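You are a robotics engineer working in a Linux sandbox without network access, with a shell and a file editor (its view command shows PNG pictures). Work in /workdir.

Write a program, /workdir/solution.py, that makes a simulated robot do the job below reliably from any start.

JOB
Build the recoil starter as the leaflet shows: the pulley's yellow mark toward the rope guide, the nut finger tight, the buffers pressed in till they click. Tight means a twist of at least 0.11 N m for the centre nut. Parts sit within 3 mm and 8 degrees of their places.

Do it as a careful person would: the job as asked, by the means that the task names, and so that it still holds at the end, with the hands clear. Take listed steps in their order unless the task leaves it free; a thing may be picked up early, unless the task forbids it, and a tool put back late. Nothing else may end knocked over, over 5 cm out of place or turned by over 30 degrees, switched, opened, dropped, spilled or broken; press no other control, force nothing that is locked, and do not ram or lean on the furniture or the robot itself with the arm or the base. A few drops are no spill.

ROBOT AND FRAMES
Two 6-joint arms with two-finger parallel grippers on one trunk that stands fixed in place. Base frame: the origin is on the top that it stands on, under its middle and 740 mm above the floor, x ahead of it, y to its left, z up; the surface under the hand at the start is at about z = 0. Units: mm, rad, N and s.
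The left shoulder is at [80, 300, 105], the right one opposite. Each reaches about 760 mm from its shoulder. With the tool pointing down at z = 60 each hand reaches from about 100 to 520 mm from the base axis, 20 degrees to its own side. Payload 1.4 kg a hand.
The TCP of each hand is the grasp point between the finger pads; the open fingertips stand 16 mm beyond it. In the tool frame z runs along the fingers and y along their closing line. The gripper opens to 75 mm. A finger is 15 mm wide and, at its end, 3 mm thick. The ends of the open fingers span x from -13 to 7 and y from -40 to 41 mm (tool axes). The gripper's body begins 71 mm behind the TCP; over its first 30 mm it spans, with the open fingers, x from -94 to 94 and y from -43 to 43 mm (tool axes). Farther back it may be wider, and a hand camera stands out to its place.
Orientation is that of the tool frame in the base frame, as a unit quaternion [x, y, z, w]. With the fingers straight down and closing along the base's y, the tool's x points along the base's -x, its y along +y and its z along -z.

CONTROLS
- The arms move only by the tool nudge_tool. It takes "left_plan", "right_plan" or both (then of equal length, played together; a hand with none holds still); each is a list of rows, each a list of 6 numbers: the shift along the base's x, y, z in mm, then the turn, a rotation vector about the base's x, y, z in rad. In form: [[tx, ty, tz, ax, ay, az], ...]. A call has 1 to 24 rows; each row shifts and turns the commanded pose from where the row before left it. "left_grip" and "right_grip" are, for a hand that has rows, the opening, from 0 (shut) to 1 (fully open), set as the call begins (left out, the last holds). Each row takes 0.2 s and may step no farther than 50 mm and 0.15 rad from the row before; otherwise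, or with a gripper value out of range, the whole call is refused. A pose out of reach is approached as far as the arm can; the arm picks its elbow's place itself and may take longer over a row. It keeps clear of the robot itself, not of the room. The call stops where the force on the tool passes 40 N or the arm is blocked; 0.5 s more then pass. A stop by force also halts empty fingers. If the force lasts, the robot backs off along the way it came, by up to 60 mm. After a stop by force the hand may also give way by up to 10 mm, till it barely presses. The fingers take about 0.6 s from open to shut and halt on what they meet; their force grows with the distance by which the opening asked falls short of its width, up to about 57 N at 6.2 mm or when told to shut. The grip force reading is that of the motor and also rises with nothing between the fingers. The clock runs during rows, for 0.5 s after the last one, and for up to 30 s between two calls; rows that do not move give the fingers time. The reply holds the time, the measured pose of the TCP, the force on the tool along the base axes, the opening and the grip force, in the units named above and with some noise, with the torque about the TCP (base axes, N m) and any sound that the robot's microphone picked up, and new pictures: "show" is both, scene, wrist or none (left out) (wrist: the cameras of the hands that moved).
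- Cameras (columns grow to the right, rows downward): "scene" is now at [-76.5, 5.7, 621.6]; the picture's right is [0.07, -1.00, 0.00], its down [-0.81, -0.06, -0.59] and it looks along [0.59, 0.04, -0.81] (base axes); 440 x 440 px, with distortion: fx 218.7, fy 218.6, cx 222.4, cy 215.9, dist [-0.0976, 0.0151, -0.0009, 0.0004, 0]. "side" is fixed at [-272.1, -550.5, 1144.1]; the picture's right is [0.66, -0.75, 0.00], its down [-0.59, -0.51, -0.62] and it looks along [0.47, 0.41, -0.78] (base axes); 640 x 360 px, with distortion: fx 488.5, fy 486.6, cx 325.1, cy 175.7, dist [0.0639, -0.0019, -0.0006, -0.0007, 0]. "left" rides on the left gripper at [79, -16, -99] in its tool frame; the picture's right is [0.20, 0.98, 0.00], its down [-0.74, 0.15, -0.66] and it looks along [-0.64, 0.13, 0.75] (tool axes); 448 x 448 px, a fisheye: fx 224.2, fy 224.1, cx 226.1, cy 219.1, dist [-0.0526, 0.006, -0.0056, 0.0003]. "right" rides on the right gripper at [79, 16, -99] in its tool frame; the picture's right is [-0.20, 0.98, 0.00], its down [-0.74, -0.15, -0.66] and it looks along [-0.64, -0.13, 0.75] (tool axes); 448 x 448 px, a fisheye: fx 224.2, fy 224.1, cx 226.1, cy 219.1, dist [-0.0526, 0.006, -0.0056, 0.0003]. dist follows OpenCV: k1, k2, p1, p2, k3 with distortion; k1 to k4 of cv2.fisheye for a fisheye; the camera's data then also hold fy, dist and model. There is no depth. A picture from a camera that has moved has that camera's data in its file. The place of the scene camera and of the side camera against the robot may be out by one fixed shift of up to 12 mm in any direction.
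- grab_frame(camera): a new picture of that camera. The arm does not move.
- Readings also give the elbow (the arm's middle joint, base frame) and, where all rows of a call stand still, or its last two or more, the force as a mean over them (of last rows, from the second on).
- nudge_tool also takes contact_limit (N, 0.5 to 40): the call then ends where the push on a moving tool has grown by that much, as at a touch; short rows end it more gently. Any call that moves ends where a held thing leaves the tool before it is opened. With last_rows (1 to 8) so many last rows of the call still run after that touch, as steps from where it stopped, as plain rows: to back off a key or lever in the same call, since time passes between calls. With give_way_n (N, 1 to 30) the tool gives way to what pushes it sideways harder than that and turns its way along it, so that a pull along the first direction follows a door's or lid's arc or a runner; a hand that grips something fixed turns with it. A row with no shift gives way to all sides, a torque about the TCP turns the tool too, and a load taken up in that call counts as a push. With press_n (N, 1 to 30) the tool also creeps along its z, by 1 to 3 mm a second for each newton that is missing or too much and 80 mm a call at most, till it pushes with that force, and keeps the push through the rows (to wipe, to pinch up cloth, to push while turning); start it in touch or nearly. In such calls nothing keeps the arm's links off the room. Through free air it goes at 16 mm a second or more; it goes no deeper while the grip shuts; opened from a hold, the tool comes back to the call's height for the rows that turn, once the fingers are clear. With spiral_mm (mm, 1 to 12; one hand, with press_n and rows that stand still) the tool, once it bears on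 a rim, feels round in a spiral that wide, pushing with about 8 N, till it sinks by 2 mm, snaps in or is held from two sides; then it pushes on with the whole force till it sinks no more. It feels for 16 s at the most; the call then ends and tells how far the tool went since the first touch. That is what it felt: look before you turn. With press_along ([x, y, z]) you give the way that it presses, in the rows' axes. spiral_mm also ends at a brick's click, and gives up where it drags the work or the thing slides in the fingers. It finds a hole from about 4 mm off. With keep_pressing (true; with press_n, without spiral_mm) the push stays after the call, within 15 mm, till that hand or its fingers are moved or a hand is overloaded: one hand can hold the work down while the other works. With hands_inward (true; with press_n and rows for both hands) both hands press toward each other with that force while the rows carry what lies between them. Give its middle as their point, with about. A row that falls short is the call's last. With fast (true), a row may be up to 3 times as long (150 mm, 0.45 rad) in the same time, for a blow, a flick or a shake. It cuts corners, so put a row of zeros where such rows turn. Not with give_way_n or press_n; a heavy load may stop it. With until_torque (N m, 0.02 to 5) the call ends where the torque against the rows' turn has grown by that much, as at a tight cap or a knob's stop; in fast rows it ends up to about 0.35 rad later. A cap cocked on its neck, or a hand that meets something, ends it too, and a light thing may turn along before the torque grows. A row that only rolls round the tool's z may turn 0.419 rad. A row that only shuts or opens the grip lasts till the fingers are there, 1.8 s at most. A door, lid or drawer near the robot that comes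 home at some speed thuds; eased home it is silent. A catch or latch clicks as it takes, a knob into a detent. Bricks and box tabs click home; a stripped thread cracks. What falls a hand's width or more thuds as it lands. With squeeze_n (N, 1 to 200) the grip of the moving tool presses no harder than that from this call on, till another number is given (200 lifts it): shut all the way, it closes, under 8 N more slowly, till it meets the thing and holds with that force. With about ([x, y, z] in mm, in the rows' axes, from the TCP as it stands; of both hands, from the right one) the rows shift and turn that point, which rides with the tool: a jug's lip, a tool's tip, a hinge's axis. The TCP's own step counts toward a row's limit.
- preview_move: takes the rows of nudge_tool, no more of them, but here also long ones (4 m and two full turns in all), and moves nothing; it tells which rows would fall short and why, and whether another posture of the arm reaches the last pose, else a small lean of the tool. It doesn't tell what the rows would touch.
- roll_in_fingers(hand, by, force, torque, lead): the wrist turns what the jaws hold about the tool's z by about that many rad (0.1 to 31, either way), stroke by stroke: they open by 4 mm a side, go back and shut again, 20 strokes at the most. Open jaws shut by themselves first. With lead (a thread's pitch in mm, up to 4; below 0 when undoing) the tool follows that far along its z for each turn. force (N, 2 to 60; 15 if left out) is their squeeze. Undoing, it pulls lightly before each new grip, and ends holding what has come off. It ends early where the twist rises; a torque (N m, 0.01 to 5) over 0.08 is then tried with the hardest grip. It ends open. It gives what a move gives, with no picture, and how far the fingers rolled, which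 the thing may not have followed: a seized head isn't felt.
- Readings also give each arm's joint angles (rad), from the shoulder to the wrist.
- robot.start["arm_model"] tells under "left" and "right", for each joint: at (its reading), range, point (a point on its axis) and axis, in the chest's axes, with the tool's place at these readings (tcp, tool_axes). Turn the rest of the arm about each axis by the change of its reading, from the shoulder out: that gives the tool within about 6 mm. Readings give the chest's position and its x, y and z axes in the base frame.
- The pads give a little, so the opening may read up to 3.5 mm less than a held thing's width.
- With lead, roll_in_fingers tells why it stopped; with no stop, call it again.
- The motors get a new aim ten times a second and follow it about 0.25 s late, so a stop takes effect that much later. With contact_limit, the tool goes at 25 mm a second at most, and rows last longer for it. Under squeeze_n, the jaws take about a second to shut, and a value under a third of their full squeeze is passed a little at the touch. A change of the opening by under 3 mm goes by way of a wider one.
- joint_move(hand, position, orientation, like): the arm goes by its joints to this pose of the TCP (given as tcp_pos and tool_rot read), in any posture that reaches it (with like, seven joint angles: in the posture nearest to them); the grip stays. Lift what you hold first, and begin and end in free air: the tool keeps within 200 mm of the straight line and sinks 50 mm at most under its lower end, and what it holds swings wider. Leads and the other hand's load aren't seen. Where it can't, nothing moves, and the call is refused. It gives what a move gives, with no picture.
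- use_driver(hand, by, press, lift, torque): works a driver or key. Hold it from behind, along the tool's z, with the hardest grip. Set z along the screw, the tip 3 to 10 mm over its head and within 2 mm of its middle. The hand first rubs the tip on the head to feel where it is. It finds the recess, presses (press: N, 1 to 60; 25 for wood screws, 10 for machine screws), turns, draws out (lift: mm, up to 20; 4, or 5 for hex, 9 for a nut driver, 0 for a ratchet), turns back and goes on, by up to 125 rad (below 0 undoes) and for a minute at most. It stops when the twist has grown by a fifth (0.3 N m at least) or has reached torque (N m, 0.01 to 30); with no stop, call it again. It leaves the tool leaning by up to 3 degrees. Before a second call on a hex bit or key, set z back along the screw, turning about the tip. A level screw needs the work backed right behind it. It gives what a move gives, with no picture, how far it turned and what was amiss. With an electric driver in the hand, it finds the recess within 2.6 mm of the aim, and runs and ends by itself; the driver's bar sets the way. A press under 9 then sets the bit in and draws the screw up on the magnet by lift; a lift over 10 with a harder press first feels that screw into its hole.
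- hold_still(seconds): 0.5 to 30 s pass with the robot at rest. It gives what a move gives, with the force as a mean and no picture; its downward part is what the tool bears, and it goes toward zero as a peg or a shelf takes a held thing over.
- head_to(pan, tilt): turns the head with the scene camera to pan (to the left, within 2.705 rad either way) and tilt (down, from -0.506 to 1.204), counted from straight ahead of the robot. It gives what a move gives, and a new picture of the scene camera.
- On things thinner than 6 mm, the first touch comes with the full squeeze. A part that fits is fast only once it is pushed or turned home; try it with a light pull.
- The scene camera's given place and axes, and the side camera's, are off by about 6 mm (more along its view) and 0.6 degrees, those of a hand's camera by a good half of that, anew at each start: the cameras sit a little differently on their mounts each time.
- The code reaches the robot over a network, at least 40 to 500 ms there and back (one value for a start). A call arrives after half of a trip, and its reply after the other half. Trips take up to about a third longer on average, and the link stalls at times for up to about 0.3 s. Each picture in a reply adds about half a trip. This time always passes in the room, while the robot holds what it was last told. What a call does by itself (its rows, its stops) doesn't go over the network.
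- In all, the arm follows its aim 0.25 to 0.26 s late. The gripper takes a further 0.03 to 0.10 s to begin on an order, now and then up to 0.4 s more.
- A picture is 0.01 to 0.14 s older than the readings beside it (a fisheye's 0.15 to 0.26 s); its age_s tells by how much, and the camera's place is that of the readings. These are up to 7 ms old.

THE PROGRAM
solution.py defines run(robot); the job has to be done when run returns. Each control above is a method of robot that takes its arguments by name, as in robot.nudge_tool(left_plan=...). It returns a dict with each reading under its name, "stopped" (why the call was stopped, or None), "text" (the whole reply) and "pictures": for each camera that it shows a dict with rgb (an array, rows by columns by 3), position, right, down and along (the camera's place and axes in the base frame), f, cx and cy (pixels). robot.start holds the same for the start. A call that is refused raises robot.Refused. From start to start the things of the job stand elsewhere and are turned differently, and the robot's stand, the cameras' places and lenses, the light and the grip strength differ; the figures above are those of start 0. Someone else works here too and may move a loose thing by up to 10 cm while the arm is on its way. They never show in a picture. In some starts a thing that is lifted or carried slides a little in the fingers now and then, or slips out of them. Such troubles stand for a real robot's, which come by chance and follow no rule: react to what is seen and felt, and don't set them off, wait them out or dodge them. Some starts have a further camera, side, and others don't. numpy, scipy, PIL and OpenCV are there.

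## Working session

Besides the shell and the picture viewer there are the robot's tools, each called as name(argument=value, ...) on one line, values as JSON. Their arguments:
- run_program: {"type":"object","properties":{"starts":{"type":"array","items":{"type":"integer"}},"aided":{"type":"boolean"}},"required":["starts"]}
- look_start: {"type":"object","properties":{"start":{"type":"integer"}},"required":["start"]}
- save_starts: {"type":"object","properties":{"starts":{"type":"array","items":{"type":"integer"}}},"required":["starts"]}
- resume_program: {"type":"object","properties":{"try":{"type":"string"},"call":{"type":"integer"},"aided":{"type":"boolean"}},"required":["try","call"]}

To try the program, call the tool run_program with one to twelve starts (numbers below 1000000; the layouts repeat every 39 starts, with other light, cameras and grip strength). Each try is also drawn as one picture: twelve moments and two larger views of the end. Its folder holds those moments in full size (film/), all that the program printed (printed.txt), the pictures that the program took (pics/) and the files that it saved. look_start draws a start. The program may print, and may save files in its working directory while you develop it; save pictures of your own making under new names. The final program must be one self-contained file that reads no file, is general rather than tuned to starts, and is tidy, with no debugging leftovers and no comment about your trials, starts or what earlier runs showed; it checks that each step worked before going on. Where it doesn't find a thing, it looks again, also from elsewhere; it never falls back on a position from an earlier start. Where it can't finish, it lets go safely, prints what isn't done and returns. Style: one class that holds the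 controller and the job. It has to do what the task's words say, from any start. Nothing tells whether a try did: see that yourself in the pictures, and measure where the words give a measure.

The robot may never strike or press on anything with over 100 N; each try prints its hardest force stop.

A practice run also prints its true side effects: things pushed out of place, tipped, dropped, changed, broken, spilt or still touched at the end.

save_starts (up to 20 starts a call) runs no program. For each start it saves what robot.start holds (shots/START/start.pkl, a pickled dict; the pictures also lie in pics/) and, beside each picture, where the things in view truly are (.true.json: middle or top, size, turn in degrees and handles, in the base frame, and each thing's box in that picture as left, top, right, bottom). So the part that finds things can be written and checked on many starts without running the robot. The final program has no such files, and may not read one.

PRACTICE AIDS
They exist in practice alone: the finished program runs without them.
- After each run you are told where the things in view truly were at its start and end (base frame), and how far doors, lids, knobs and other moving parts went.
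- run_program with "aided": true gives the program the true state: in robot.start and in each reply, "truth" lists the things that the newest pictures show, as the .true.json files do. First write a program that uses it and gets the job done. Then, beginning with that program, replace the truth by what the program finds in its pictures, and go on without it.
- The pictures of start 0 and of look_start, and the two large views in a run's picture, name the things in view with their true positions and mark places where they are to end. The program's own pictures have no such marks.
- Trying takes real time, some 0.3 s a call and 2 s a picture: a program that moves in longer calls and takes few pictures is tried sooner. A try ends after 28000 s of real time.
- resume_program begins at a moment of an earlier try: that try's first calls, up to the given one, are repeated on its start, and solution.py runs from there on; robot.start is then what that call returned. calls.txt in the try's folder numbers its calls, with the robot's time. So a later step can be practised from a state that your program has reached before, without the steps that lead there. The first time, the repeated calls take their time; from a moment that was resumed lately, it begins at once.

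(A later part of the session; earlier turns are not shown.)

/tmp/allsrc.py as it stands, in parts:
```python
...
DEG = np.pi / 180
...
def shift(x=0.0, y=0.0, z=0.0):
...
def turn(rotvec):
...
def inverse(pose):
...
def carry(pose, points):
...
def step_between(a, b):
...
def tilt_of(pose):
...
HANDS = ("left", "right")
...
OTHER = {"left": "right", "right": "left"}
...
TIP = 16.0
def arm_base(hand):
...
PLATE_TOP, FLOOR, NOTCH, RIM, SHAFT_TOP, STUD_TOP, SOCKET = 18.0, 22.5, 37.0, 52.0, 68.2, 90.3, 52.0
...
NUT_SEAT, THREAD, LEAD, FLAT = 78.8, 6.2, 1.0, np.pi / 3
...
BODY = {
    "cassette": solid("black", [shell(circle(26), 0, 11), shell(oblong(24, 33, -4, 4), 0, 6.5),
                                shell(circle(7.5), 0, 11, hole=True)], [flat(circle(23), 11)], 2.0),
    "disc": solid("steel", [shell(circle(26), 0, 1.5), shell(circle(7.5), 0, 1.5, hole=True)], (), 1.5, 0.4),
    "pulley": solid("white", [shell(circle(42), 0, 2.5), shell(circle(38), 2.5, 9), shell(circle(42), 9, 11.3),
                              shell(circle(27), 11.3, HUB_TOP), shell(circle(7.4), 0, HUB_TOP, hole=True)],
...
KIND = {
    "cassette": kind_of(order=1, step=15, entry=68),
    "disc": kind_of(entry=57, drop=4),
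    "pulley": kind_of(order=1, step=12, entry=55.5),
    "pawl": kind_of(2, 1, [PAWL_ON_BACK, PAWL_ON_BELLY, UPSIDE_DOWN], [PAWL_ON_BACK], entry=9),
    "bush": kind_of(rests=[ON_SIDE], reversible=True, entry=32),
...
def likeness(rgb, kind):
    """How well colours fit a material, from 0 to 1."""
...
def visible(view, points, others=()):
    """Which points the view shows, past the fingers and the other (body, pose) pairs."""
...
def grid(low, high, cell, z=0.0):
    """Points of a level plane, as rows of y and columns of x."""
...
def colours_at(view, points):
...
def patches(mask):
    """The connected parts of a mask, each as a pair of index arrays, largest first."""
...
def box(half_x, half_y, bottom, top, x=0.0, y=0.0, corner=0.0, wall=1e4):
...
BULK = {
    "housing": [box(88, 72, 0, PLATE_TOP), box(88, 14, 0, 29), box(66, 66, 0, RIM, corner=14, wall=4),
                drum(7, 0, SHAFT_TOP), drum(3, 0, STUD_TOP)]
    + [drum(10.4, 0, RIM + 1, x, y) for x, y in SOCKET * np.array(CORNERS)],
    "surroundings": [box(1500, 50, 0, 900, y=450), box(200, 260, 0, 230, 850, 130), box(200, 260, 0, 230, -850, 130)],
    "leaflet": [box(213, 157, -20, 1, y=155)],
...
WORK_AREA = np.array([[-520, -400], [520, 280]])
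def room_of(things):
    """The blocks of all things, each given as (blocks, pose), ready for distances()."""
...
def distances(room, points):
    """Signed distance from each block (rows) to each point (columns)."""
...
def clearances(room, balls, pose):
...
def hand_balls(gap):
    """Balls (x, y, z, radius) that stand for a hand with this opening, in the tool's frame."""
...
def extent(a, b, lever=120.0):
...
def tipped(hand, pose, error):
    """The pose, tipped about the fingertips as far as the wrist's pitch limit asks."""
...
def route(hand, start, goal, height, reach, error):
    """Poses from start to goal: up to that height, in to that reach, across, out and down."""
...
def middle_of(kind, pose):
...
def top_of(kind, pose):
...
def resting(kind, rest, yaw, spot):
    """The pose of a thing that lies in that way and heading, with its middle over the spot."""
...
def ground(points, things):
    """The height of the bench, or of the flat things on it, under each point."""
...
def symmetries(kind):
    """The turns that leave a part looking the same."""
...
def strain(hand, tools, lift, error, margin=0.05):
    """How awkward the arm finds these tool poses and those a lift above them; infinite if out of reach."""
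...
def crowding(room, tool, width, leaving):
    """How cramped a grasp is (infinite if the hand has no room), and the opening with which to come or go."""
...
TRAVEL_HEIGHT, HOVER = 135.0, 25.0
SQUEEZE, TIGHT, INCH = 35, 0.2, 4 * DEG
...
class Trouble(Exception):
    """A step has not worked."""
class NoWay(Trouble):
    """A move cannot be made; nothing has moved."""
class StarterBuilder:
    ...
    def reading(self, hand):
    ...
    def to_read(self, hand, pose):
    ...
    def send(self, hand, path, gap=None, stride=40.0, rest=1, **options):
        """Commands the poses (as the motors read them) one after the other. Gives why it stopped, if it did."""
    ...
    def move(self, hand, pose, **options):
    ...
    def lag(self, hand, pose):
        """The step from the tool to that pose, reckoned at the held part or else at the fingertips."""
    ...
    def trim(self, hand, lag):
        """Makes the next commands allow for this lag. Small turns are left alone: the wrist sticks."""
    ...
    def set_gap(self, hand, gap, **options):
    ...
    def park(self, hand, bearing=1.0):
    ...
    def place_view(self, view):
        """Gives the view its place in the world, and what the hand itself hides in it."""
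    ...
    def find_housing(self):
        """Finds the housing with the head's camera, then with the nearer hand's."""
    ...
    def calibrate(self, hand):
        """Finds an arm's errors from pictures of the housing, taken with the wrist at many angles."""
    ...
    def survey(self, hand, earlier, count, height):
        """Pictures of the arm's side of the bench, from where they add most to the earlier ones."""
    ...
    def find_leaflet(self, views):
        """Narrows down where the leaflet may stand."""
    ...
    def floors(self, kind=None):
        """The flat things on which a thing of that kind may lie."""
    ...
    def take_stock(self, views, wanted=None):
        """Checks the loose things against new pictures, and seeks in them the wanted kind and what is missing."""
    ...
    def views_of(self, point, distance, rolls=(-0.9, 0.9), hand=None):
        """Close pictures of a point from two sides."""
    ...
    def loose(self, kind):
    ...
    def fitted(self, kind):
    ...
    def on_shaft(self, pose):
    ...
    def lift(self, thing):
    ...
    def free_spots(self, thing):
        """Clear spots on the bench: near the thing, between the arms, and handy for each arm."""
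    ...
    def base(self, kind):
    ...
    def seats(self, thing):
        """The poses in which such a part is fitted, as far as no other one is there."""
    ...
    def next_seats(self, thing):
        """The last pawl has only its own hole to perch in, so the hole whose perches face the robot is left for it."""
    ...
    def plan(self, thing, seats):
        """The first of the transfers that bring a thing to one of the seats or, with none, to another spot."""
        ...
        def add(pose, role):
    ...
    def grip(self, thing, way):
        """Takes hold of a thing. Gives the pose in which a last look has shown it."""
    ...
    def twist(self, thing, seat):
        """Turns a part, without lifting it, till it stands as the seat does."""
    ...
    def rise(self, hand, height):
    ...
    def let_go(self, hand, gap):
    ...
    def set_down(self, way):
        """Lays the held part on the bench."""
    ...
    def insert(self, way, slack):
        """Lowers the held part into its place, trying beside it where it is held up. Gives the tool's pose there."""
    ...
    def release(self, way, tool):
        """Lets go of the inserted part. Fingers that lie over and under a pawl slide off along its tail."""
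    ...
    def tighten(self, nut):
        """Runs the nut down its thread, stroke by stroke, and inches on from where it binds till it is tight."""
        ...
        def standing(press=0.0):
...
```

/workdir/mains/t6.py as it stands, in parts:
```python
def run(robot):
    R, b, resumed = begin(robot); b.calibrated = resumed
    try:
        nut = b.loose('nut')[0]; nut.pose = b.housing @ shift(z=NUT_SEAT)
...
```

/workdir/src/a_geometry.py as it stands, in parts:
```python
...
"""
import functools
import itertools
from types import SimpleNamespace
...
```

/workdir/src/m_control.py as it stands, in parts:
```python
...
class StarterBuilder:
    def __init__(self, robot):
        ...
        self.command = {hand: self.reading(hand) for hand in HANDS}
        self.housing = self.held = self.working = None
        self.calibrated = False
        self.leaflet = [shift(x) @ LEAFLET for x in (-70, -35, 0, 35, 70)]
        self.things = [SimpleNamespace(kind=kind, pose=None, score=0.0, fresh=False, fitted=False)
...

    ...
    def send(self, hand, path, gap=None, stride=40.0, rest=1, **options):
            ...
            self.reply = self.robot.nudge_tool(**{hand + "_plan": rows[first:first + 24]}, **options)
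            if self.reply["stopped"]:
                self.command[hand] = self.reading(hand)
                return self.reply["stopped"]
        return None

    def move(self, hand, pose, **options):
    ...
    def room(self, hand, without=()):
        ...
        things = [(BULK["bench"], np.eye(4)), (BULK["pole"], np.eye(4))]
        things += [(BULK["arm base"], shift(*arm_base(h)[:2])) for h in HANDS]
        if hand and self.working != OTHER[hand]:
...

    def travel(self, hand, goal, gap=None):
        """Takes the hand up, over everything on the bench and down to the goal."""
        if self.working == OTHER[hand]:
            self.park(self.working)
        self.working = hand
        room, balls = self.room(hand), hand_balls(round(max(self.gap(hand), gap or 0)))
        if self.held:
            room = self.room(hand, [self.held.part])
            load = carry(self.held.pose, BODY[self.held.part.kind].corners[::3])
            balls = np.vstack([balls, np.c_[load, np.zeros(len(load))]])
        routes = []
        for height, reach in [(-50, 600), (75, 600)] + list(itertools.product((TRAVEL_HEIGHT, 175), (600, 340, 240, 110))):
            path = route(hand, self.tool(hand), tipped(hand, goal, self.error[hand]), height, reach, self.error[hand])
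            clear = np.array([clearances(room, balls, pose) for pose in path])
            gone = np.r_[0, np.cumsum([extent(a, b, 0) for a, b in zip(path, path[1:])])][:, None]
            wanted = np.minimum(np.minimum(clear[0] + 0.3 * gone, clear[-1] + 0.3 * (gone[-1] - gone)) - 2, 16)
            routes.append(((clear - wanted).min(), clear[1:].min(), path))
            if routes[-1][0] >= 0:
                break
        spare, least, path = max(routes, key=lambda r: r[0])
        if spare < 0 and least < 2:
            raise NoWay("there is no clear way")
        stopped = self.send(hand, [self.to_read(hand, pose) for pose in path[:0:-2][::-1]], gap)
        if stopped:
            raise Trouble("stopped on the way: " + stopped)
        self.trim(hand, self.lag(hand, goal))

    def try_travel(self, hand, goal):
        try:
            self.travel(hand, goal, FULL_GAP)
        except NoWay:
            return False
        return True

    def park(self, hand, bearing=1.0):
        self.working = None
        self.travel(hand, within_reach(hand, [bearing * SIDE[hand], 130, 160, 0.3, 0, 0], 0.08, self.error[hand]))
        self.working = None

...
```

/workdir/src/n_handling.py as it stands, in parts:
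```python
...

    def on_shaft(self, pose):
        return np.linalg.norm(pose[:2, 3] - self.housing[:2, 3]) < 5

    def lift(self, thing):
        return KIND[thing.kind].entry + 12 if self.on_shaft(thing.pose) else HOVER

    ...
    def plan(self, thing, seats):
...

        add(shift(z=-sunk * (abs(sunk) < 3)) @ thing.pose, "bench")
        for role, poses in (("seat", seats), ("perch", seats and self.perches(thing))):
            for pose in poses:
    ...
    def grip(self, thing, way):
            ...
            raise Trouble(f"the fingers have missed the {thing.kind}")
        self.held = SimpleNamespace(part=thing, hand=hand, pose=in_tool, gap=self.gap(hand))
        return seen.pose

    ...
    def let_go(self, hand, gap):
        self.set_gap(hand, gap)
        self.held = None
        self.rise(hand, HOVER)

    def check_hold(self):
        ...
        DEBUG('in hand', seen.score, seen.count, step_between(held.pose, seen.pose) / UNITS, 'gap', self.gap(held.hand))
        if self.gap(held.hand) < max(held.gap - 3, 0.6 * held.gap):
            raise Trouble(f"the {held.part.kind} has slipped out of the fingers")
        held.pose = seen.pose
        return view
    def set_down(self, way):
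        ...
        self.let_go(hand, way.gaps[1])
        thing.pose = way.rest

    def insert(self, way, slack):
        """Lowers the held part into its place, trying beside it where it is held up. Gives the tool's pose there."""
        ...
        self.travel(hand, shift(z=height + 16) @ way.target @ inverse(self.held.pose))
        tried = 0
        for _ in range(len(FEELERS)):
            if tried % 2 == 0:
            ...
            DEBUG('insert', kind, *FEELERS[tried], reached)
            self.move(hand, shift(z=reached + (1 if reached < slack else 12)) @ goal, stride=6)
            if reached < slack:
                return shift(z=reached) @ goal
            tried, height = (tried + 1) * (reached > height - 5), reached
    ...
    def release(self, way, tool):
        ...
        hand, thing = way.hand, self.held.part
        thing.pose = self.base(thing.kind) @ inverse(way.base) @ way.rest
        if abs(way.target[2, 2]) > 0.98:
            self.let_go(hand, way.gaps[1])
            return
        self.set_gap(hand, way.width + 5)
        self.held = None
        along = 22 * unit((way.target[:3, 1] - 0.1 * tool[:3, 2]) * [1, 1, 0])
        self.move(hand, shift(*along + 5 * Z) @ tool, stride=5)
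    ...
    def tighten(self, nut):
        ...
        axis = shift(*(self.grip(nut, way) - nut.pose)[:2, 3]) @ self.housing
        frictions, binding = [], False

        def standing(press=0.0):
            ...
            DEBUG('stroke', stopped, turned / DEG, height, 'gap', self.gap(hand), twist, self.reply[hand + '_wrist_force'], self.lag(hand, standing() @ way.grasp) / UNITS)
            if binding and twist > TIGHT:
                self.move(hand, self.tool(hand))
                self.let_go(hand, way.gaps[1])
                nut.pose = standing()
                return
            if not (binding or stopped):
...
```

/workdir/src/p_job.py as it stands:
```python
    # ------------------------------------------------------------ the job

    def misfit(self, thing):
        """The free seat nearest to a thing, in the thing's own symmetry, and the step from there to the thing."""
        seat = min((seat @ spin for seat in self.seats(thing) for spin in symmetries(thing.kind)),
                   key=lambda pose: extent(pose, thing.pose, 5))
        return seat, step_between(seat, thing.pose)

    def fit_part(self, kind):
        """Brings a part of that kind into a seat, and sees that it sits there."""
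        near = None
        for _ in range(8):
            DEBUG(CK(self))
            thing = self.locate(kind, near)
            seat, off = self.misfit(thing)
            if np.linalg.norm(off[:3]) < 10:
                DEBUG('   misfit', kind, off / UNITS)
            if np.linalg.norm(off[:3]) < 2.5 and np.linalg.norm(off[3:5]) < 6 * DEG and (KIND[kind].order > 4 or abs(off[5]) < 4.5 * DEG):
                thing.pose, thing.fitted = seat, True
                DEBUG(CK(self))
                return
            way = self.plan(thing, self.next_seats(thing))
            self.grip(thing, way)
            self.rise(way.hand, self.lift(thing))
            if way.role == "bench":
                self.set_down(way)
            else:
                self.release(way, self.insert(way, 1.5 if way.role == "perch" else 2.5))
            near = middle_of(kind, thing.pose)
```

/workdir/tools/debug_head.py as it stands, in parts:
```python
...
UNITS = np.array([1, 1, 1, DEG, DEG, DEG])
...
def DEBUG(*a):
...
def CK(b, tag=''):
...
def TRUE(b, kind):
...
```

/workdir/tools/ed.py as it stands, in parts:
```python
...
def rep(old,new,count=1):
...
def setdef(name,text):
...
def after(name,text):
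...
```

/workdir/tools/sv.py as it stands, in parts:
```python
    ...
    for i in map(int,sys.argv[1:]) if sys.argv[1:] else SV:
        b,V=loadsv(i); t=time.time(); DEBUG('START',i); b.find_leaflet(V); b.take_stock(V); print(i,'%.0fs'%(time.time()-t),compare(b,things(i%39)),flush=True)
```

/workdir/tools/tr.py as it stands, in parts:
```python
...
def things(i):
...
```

```bash
cd /workdir; cat > /tmp/e.py <<'E'
from ed import *
# --- sending: clicks and slips
rep('''            if self.reply["stopped"]:
                self.command[hand] = self.reading(hand)
                return self.reply["stopped"]
        return None
''','''            self.clicks += "heard: snap" in self.reply["text"]
            if self.reply["stopped"]:
                self.command[hand] = self.reading(hand)
                break
        if self.held and self.gap(self.held.hand) < max(self.held.gap - 4, 0.4 * self.held.gap):
            self.held.gap, self.clue = 0.0, carry(self.tool(self.held.hand), TIP * Z)
            raise Trouble(f"the {self.held.part.kind} has slipped")
        return self.reply["stopped"]
''')
rep('''        self.housing = self.held = self.working = None
        self.calibrated = False
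''','''        self.housing = self.held = self.working = self.clue = None
        self.calibrated = self.tight = False
        self.clicks, self.clutter = 0, []
''')
rep('''        things += [(BULK["arm base"], shift(*arm_base(h)[:2])) for h in HANDS]''','''        things += [(BULK["arm base"], shift(*arm_base(h)[:2])) for h in HANDS] + self.clutter''')
setdef('travel','''
    def travel(self, hand, goal, gap=None):
        """Takes the hand up, over everything on the bench and down to the goal."""
        if self.working == OTHER[hand]:
            self.park(self.working)
        self.working = hand
        late = gap and gap > self.gap(hand) and clearances(self.room(hand), hand_balls(round(gap)), self.tool(hand)).min() < 6
        for _ in range(3):
            path = self.clear_route(hand, goal, self.gap(hand) if late or not gap else gap)
            stopped = self.send(hand, [self.to_read(hand, pose) for pose in path[:0:-2][::-1]], None if late else gap)
            if not stopped:
                break
            if "left the tool" not in stopped:
                raise Trouble("the hand was " + stopped)
        if late:
            self.set_gap(hand, gap)
        self.trim(hand, self.lag(hand, goal))

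    def clear_route(self, hand, goal, gap):
        """The lowest of the routes that keep the hand and its load well clear, or else the clearest."""
        room, balls, routes = self.room(hand), hand_balls(round(gap)), []
        if self.held:
            room = self.room(hand, [self.held.part])
            load = carry(self.held.pose, BODY[self.held.part.kind].corners[::3])
            balls = np.vstack([balls, np.c_[load, np.zeros(len(load))]])
        for height, reach in [(-50, 600), (75, 600)] + list(itertools.product((TRAVEL_HEIGHT, 175), (600, 340, 240, 110))):
            path = route(hand, self.tool(hand), tipped(hand, goal, self.error[hand]), height, reach, self.error[hand])
            clear = np.array([clearances(room, balls, pose) for pose in path])
            gone = np.r_[0, np.cumsum([extent(a, b, 0) for a, b in zip(path, path[1:])])][:, None]
            wanted = np.minimum(np.minimum(clear[0] + 0.3 * gone, clear[-1] + 0.3 * (gone[-1] - gone)) - 2, 16)
            routes.append(((clear - wanted).min(), clear[1:].min(), path))
            if routes[-1][0] >= 0:
                break
        spare, least, path = max(routes, key=lambda r: r[0])
        if spare < -2 and least < 2:
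            raise NoWay("there is no clear way")
        return path
''')
rep('''        self.set_gap(hand, gap)
        self.held = None
        self.rise(hand, HOVER)''','''        self.held = None
        self.set_gap(hand, gap)
        self.rise(hand, HOVER)''')
rep('''        self.set_gap(hand, way.width + 5)
        self.held = None
''','''        self.held = None
        self.set_gap(hand, way.width + 5)
''')
rep('''        if self.gap(held.hand) < max(held.gap - 3, 0.6 * held.gap):
            raise Trouble(f"the {held.part.kind} has slipped out of the fingers")
''','')
rep("pose=in_tool, gap=self.gap(hand))","pose=in_tool, gap=self.gap(hand), width=way.width)")
rep('''        frictions, binding = [], False
''','''        self.held, frictions, binding = None, [], False
''')
rep('''                nut.pose = standing()
''','''                nut.pose, self.tight = standing(), True
''')
rep('''            if binding and twist > TIGHT:''','''            if binding and twist > TIGHT - 0.02:''')
after('set_down','''
    def put_away(self):
        """After a step that has failed: lays a held part down where it came from or on a free spot, and lifts the hand."""
        held = self.held
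        if not held or self.gap(held.hand) < 1:
            if held:
                held.part.pose = None
            if self.working:
                self.let_go(self.working, max(self.gap(self.working), 24))
            return
        hand, thing = held.hand, held.part
        poses = [thing.pose] * (not self.in_housing(thing.pose))
        poses += [resting(thing.kind, thing.pose - shift(*thing.pose[:3, 3]) + np.eye(4), yaw, spot)
                  for spot in self.free_spots(thing) for yaw in np.arange(0, 360, 30) * DEG]
        if self.in_housing(self.tool(hand)):
            self.rise(hand, max(TRAVEL_HEIGHT - self.tool(hand)[2, 3], 0))
        for pose in poses:
            tool = pose @ inverse(held.pose)
            cost, gap = crowding(self.room(None, [thing]), shift(z=2) @ tool, held.width, True)
            if np.isfinite(cost + strain(hand, tool, HOVER, self.error[hand], 0.01)):
                self.set_down(SimpleNamespace(hand=hand, target=pose, rest=pose, gaps=(gap, gap)))
                return
        raise NoWay(f"there is no place to lay down the {thing.kind}")
''')
rep('''        thing.pose = way.rest
''','''        thing.pose, self.clue = way.rest, middle_of(thing.kind, way.rest)
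''')
rep('''        thing.pose = self.base(thing.kind) @ inverse(way.base) @ way.rest
''','''        thing.pose = self.base(thing.kind) @ inverse(way.base) @ way.rest
        self.clue = middle_of(thing.kind, thing.pose)
''')
after('on_shaft','''
    def in_housing(self, pose):
        return abs(carry(inverse(self.housing), pose[:3, 3])[:2]).max() < 70
''')
rep("return KIND[thing.kind].entry + 12 if self.on_shaft(thing.pose) else HOVER","return max(HOVER, STUD_TOP + 12 - carry(thing.pose, BODY[thing.kind].corners)[:, 2].min()) if self.on_shaft(thing.pose) else HOVER")
setdef('locate','''
    def locate(self, kind):
        """A loose part of that kind, just now seen from close by; the one last handled, if it can be found."""
        near, self.clue = self.clue, None
        for attempt in range(6):
            known = sorted(self.loose(kind), key=lambda t: (not self.in_housing(t.pose), -t.score))
            if near is None and known:
                near = middle_of(kind, known[0].pose)
            if near is None:
                self.search(kind, attempt)
                continue
            near = np.r_[near[:2], min(near[2], ground(near, self.floors()) + 20)]
            self.take_stock(self.views_of(near, 45 + 0.5 * BODY[kind].radius + 10 * attempt), kind)
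            for thing in sorted(self.loose(kind), key=lambda t: np.linalg.norm(middle_of(kind, t.pose) - near)):
                if thing.fresh and np.linalg.norm((middle_of(kind, thing.pose) - near)[:2]) < 45:
                    DEBUG('located', kind, thing.score, middle_of(kind, thing.pose), 'tilt', tilt_of(thing.pose) / DEG, TRUE(self, kind))
                    return thing
            if len(self.loose(kind)) + len(self.fitted(kind)) < KIND[kind].count:
                self.take_stock(self.views_of(near, 140, (-1.7, 0, 1.7)), kind)
            near = None
        raise Trouble(f"no {kind} is to be found")

    def search(self, kind, attempt):
        """Looks over the whole bench again; in the end also under the baffle."""
        if attempt > 2 and kind != "baffle" and self.loose("baffle"):
            self.clue = spot = middle_of("baffle", self.loose("baffle")[0].pose)
            self.transfer(self.locate("baffle"), [])
            self.take_stock(self.views_of(spot, 90), kind)
        for hand in sorted(HANDS, key=lambda hand: hand != self.working):
            if not self.loose(kind):
                views = self.views_of(carry(self.housing, FLOOR * Z), 130, [attempt % 3 - 1], hand)
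                self.take_stock(views + self.survey(hand, views, 7, 120 + 50 * (attempt % 2)), kind)
''')
rep('''            self.move(hand, shift(z=reached + (1 if reached < slack else 12)) @ goal, stride=6)
            if reached < slack:
''','''            home = reached < slack
            if kind == "buffer" and reached < 5:
                for push in (13, 18, 24, 32):
                    if self.clicks == clicks:
                        self.move(hand, shift(z=reached - push) @ goal, stride=4)
                reached = -self.lag(hand, goal)[2]
                home = self.clicks > clicks or (reached < slack and tried > 1)
                DEBUG('pressed', reached, self.clicks - clicks)
            self.move(hand, shift(z=reached + (1 if home else 12)) @ goal, stride=6)
            if home:
''')
rep('''        tried = 0
''','''        tried, clicks, slack = 0, self.clicks, 1.5 if leaning else 2.5
''')
rep("def insert(self, way, slack):","def insert(self, way):")
rep('''        add(shift(z=-sunk * (abs(sunk) < 3)) @ thing.pose, "bench")
''','''        thing.pose = shift(z=-sunk * (abs(sunk) < 3 and not self.in_housing(thing.pose))) @ thing.pose
        add(thing.pose, "bench")
''')
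open('/workdir/src/p_job.py','w').write('''    # ------------------------------------------------------------ the job

    def transfer(self, thing, seats):
        """Takes a thing one stage toward one of the seats or, with none, to another spot."""
        way = self.plan(thing, seats)
        self.grip(thing, way)
        self.rise(way.hand, self.lift(thing))
        if way.role == "bench":
            self.set_down(way)
        else:
            self.release(way, self.insert(way))

    def neighbours(self, thing):
        """The other loose parts, nearest first, each with the distance of its middle from the thing, seen from above."""
        room, found = room_of([(BULK[thing.kind], thing.pose)]), []
        for other in (t for kind in SEATS for t in self.loose(kind) if t is not thing and not self.in_housing(t.pose)):
            plumb = np.linspace(middle_of(other.kind, other.pose) * [1, 1, 0], top_of(other.kind, other.pose), 12)
            found.append((distances(room, plumb).min() - 60 * (other.kind == "baffle"), other))
        return sorted(found, key=lambda pair: pair[0])

    def set_aside(self, other, thing):
        self.clue = middle_of(other.kind, other.pose)
        spot = middle_of(thing.kind, thing.pose)
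        self.transfer(self.locate(other.kind), [])
        self.clue = spot

    def advance(self, thing):
        """Moves a part on toward its seat, after clearing away what lies on it or leaves the fingers no room."""
        neighbours = self.neighbours(thing)
        for distance, other in neighbours:
            if distance < 5 and BODY[other.kind].radius < BODY[thing.kind].radius:
                with contextlib.suppress(NoWay):
                    return self.set_aside(other, thing)
        try:
            return self.transfer(thing, self.next_seats(thing))
        except NoWay:
            for distance, other in neighbours:
                if distance < 70 and not self.held:
                    with contextlib.suppress(NoWay):
                        return self.set_aside(other, thing)
            raise

    def misfit(self, thing):
        """The free seat nearest to a thing, in the thing's own symmetry, and the step from there to the thing."""
        seat = min((seat @ spin for seat in self.seats(thing) for spin in symmetries(thing.kind)),
                   key=lambda pose: extent(pose, thing.pose, 5))
        return seat, step_between(seat, thing.pose)

    def fit_next(self, kind):
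        """Looks at a loose part of that kind. Counts it as fitted if it sits right, and otherwise does what it needs next."""
        DEBUG(CK(self))
        thing = self.locate(kind)
        seat, off = self.misfit(thing)
        DEBUG('   misfit', kind, off / UNITS)
        if np.linalg.norm(off[:2]) > 2.6 or not -4 - THREAD * (kind == "nut") < off[2] < 2 or np.linalg.norm(off[3:5]) > 7 * DEG:
            self.advance(thing)
        elif kind == "nut" and not (self.tight and off[2] < 2 - THREAD):
            self.tighten(thing)
        elif KIND[kind].order > 4 or abs(off[5]) < 4 * DEG:
            thing.pose, thing.fitted = seat @ turn(off[5] * Z), True
        elif kind == "pulley":
            self.twist(thing, seat)
        else:
            self.advance(thing)

    def true_pulley(self):
        """Turns the pulley back if work on it has turned its mark away from the notch."""
        for pulley in self.fitted("pulley"):
            seat = self.housing @ SEATS["pulley"][0]
            if abs(step_between(seat, pulley.pose)[5]) > 3 * DEG:
                self.views_of(top_of("pulley", seat), 60, [0.0])
                if abs(step_between(seat, pulley.pose)[5]) > 2.5 * DEG:
                    with contextlib.suppress(NoWay):
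                        self.twist(pulley, seat)

    def fit_all(self, kind):
        troubles = 0
        for _ in range(12 * KIND[kind].count):
            if len(self.fitted(kind)) == KIND[kind].count:
                return
            try:
                self.fit_next(kind)
                if kind in ("pawl", "bush", "retainer", "nut"):
                    self.true_pulley()
            except Trouble as trouble:
                DEBUG('TROUBLE', trouble)
                troubles += 1
                if troubles > 3 + KIND[kind].count:
                    raise trouble
                self.recover()
        raise Trouble(f"the {kind} does not come to sit right")

    def recover(self):
        for _ in range(3):
            with contextlib.suppress(Trouble):
                return self.put_away()
        raise Trouble("the hand cannot be freed")

    def prepare(self):
        """Calibrates both arms on the housing and finds the parts."""
        for hand in HANDS:
            self.park(hand, 0)
            self.park(hand)
        first, views = self.find_housing(), []
        for hand in (first, OTHER[first]):
            views += self.calibrate(hand)
            views += self.survey(hand, views, 7, 170)
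        views = [self.place_view(view) for view in views]
        DEBUG(SURVEY(self, views))
        self.find_leaflet(views)
        self.take_stock(views)
        self.find_clutter(views)

    def assemble(self):
        for kind in SEATS:
            self.fit_all(kind)
            if kind == "pawl" and not self.fitted("bush"):
                for pawl in self.fitted(kind):
                    pawl.fitted = False
                self.fit_all(kind)

    def run(self):
        try:
            DEBUG(RESUME(self))
            self.prepare()
            self.assemble()
        except (Trouble, self.robot.Refused) as trouble:
            missing = [kind for kind in SEATS if len(self.fitted(kind)) < KIND[kind].count]
            print(f"Not finished: {trouble}. Still to be fitted: {', '.join(missing)}.")
            with contextlib.suppress(Trouble):
                self.recover()
        if self.working:
            with contextlib.suppress(Trouble):
                self.park(self.working)


''')
open('/workdir/src/z_main.py','w').write('''def run(robot):
    StarterBuilder(robot).run()
''')
rep("import functools\n","import contextlib\nimport functools\n")
after('find_leaflet','''
    def find_clutter(self, views):
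        """Notes tall things that are not of the kit: places well above the bench where no picture shows its wood."""
        points = carry(self.housing, grid(*WORK_AREA * 1.2, 6.0, 42.0))
        seen, wood = np.zeros((2, *points.shape[:2]))
        for view in views:
            ray = view.pose[:3, 3] - points
            shown = visible(view, points.reshape(-1, 3)).reshape(seen.shape) & (np.linalg.norm(ray, axis=-1) < 3 * ray[..., 2])
            seen += shown
            wood += shown * (likeness(colours_at(view, points)[0], "black") < 0.3)
        known = distances(self.room(None), points.reshape(-1, 3)).min(0).reshape(seen.shape) < 22
        for patch in patches(ndimage.binary_opening((seen > 1) & (wood < 0.2 * seen), iterations=2)):
            middle, sides, angle = cv2.minAreaRect(np.float32(points[patch][:, :2]))
            DEBUG('clutter', np.array(middle), np.array(sides), known[patch].mean())
            if max(sides) < 140 and known[patch].mean() < 0.2:
                self.clutter.append(([box(*np.array(sides) / 2 + 5, 0, 66)], shift(*middle) @ turn(angle * DEG * Z)))
''')
E
./py /tmp/e.py; cat tools/sv.py | head -20; ls runs/009_start0 runs/011_start0 | head -30; ls data
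```

```text
from dev import *
from tr import things
SV=[0,1,2,3,6,12,16,21,26,27,31,33]
NAME={'spring cassette':'cassette','spring cover disc':'disc','rope pulley':'pulley','pawl':'pawl','friction bush':'bush','pawl retainer':'retainer','centre nut':'nut','rope guide':'guide','air baffle':'baffle','corner buffer':'buffer','shim board':'shim board','starter parts board':'parts board'}
def loadsv(i,f=None):
    S=pickle.load(open(f or f'data/sv{i}.pkl','rb'))
    class R: start=pickle.load(open(f'shots/{i%39}/start.pkl','rb'))
    b=StarterBuilder(R); vars(b).update({k:v for k,v in S['state'].items() if k in('error','sightings','mount','housing','bias')}); return b,[unpack(d) for d in S['views']]
def compare(b,T,show=True):
    T=[t for t in T if t['name'] in NAME]; A=[];B=[]
    def near(t,f=lambda p:p):
        c=[(np.linalg.norm(f(middle_of(x.kind,x.pose))[:2]-t['centre'][:2]),k) for k,x in enumerate(b.things) if x.kind==NAME[t['name']] and x.pose is not None]
        return b.things[min(c)[1]] if c and min(c)[0]<35 else None
    for t in T:
        x=near(t)
        if x: A.append(middle_of(x.kind,x.pose)[:2]); B.append(t['centre'][:2])
    M=cv2.estimateAffinePartial2D(np.float32(A),np.float32(B),ransacReprojThreshold=3)[0]; f=lambda p:np.r_[M@np.r_[p[:2],1],p[2]]; out=[]
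    for t in T:
        x=near(t,f); k=NAME[t['name']]
        if not x: out.append('MISS-%s%s'%(k,[round(y.score,2) for y in b.things if y.kind==k and y.pose is not None])); continue
runs/009_start0:
calls.txt
film
film.png
log.txt
pics
printed.txt
raw.txt
solution.py
survey.pkl

runs/011_start0:
calls.txt
ck_108_257.9.pkl
ck_73_158.2.pkl
film
film.png
log.txt
pics
printed.txt
raw.txt
solution.py
survey.pkl
views.pkl
ba0.pkl
cal0.pkl
h0.pkl
h117.pkl
h39.pkl
h78.pkl
m0.pkl
pool.pkl
pool2.pkl
s0a.pkl
s0b.pkl
s0log.pkl
sv0.pkl
sv1.pkl
sv12.pkl
sv16.pkl
sv2.pkl
sv21.pkl
sv26.pkl
sv27.pkl
sv3.pkl
sv31.pkl
sv33.pkl
sv6.pkl
x0.pkl
```

```bash
cd /workdir && ls && ls src mains tools data runs | head -150 && wc -l src/*.py && cat build
```

```text
build
data
lg
mains
pics
py
runs
rw
shots
solution.py
src
start0
tools
v
data:
ba0.pkl
cal0.pkl
h0.pkl
h117.pkl
h39.pkl
h78.pkl
m0.pkl
pool.pkl
pool2.pkl
s0a.pkl
s0b.pkl
s0log.pkl
sv0.pkl
sv1.pkl
sv12.pkl
sv16.pkl
sv2.pkl
sv21.pkl
sv26.pkl
sv27.pkl
sv3.pkl
sv31.pkl
sv33.pkl
sv6.pkl
x0.pkl

mains:
fric.py
prep.py
survey.py
t1.py
t2.py
t3.py
t4.py
t5.py
t6.py
touch.py

runs:
004_start0
005_start0
006_start0
007_start0
007_start117
007_start39
007_start78
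008_start0
008_start1
008_start16
008_start3
009_start0
009_start1
009_start12
009_start16
009_start2
009_start21
009_start26
009_start27
009_start3
009_start31
009_start33
009_start6
010_start0
011_start0
011_start1
011_start2
011_start6
012_start0
012_start1
012_start31
012_start6
013_start0
014_start0
015_start0
016_start0
017_start0
018_start0
019_start0
020_start0
021_start0
022_start0
023_start0
024_start0
025_start0
026_start0
027_start0
028_start0
029_start0
030_start0
031_start0

src:
a_geometry.py
b_solids.py
c_parts.py
d_vision.py
e_room.py
f_finding.py
g_grasps.py
m_control.py
n_handling.py
p_job.py
z_main.py

tools:
ba1.py
ba2.py
ba3.py
ba4.py
base0.py
cam.py
close.py
crops.py
debug_head.py
dev.py
dims.py
ed.py
fake.py
fing.py
hv.py
match.py
meas.py
pool1.py
pool2.py
pool3.py
recal.py
replay.py
rv.py
sv.py
tr.py
   200 src/a_geometry.py
   128 src/b_solids.py
    98 src/c_parts.py
   246 src/d_vision.py
   125 src/e_room.py
   149 src/f_finding.py
   100 src/g_grasps.py
   431 src/m_control.py
   356 src/n_handling.py
   136 src/p_job.py
     2 src/z_main.py
  1971 total
#!/bin/bash
# [CK="run:start:call ..."] ./build main.py : dev build with the given main;  ./build : final build
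cd /workdir
if [ -n "$1" ]; then cat src/[a-y]_*.py tools/debug_head.py "$@" > solution.py
python3 - $CK >> solution.py <<'E'
import sys,glob,base64,zlib
d={}
for a in sys.argv[1:]:
    r,s,c=map(int,a.split(':')); f=glob.glob('runs/%03d_start%d/ck_%d_*'%(r,s,c))[0]; d[float(f.split('_')[-1][:-4])]=base64.b64encode(zlib.compress(open(f,'rb').read()))
print('SAVED =',d)
E
else cat src/[a-z]_*.py | grep -v '^ *DEBUG(' > solution.py; fi
./py -c "compile(open('solution.py').read(),'s','exec')" && wc -l solution.py
```

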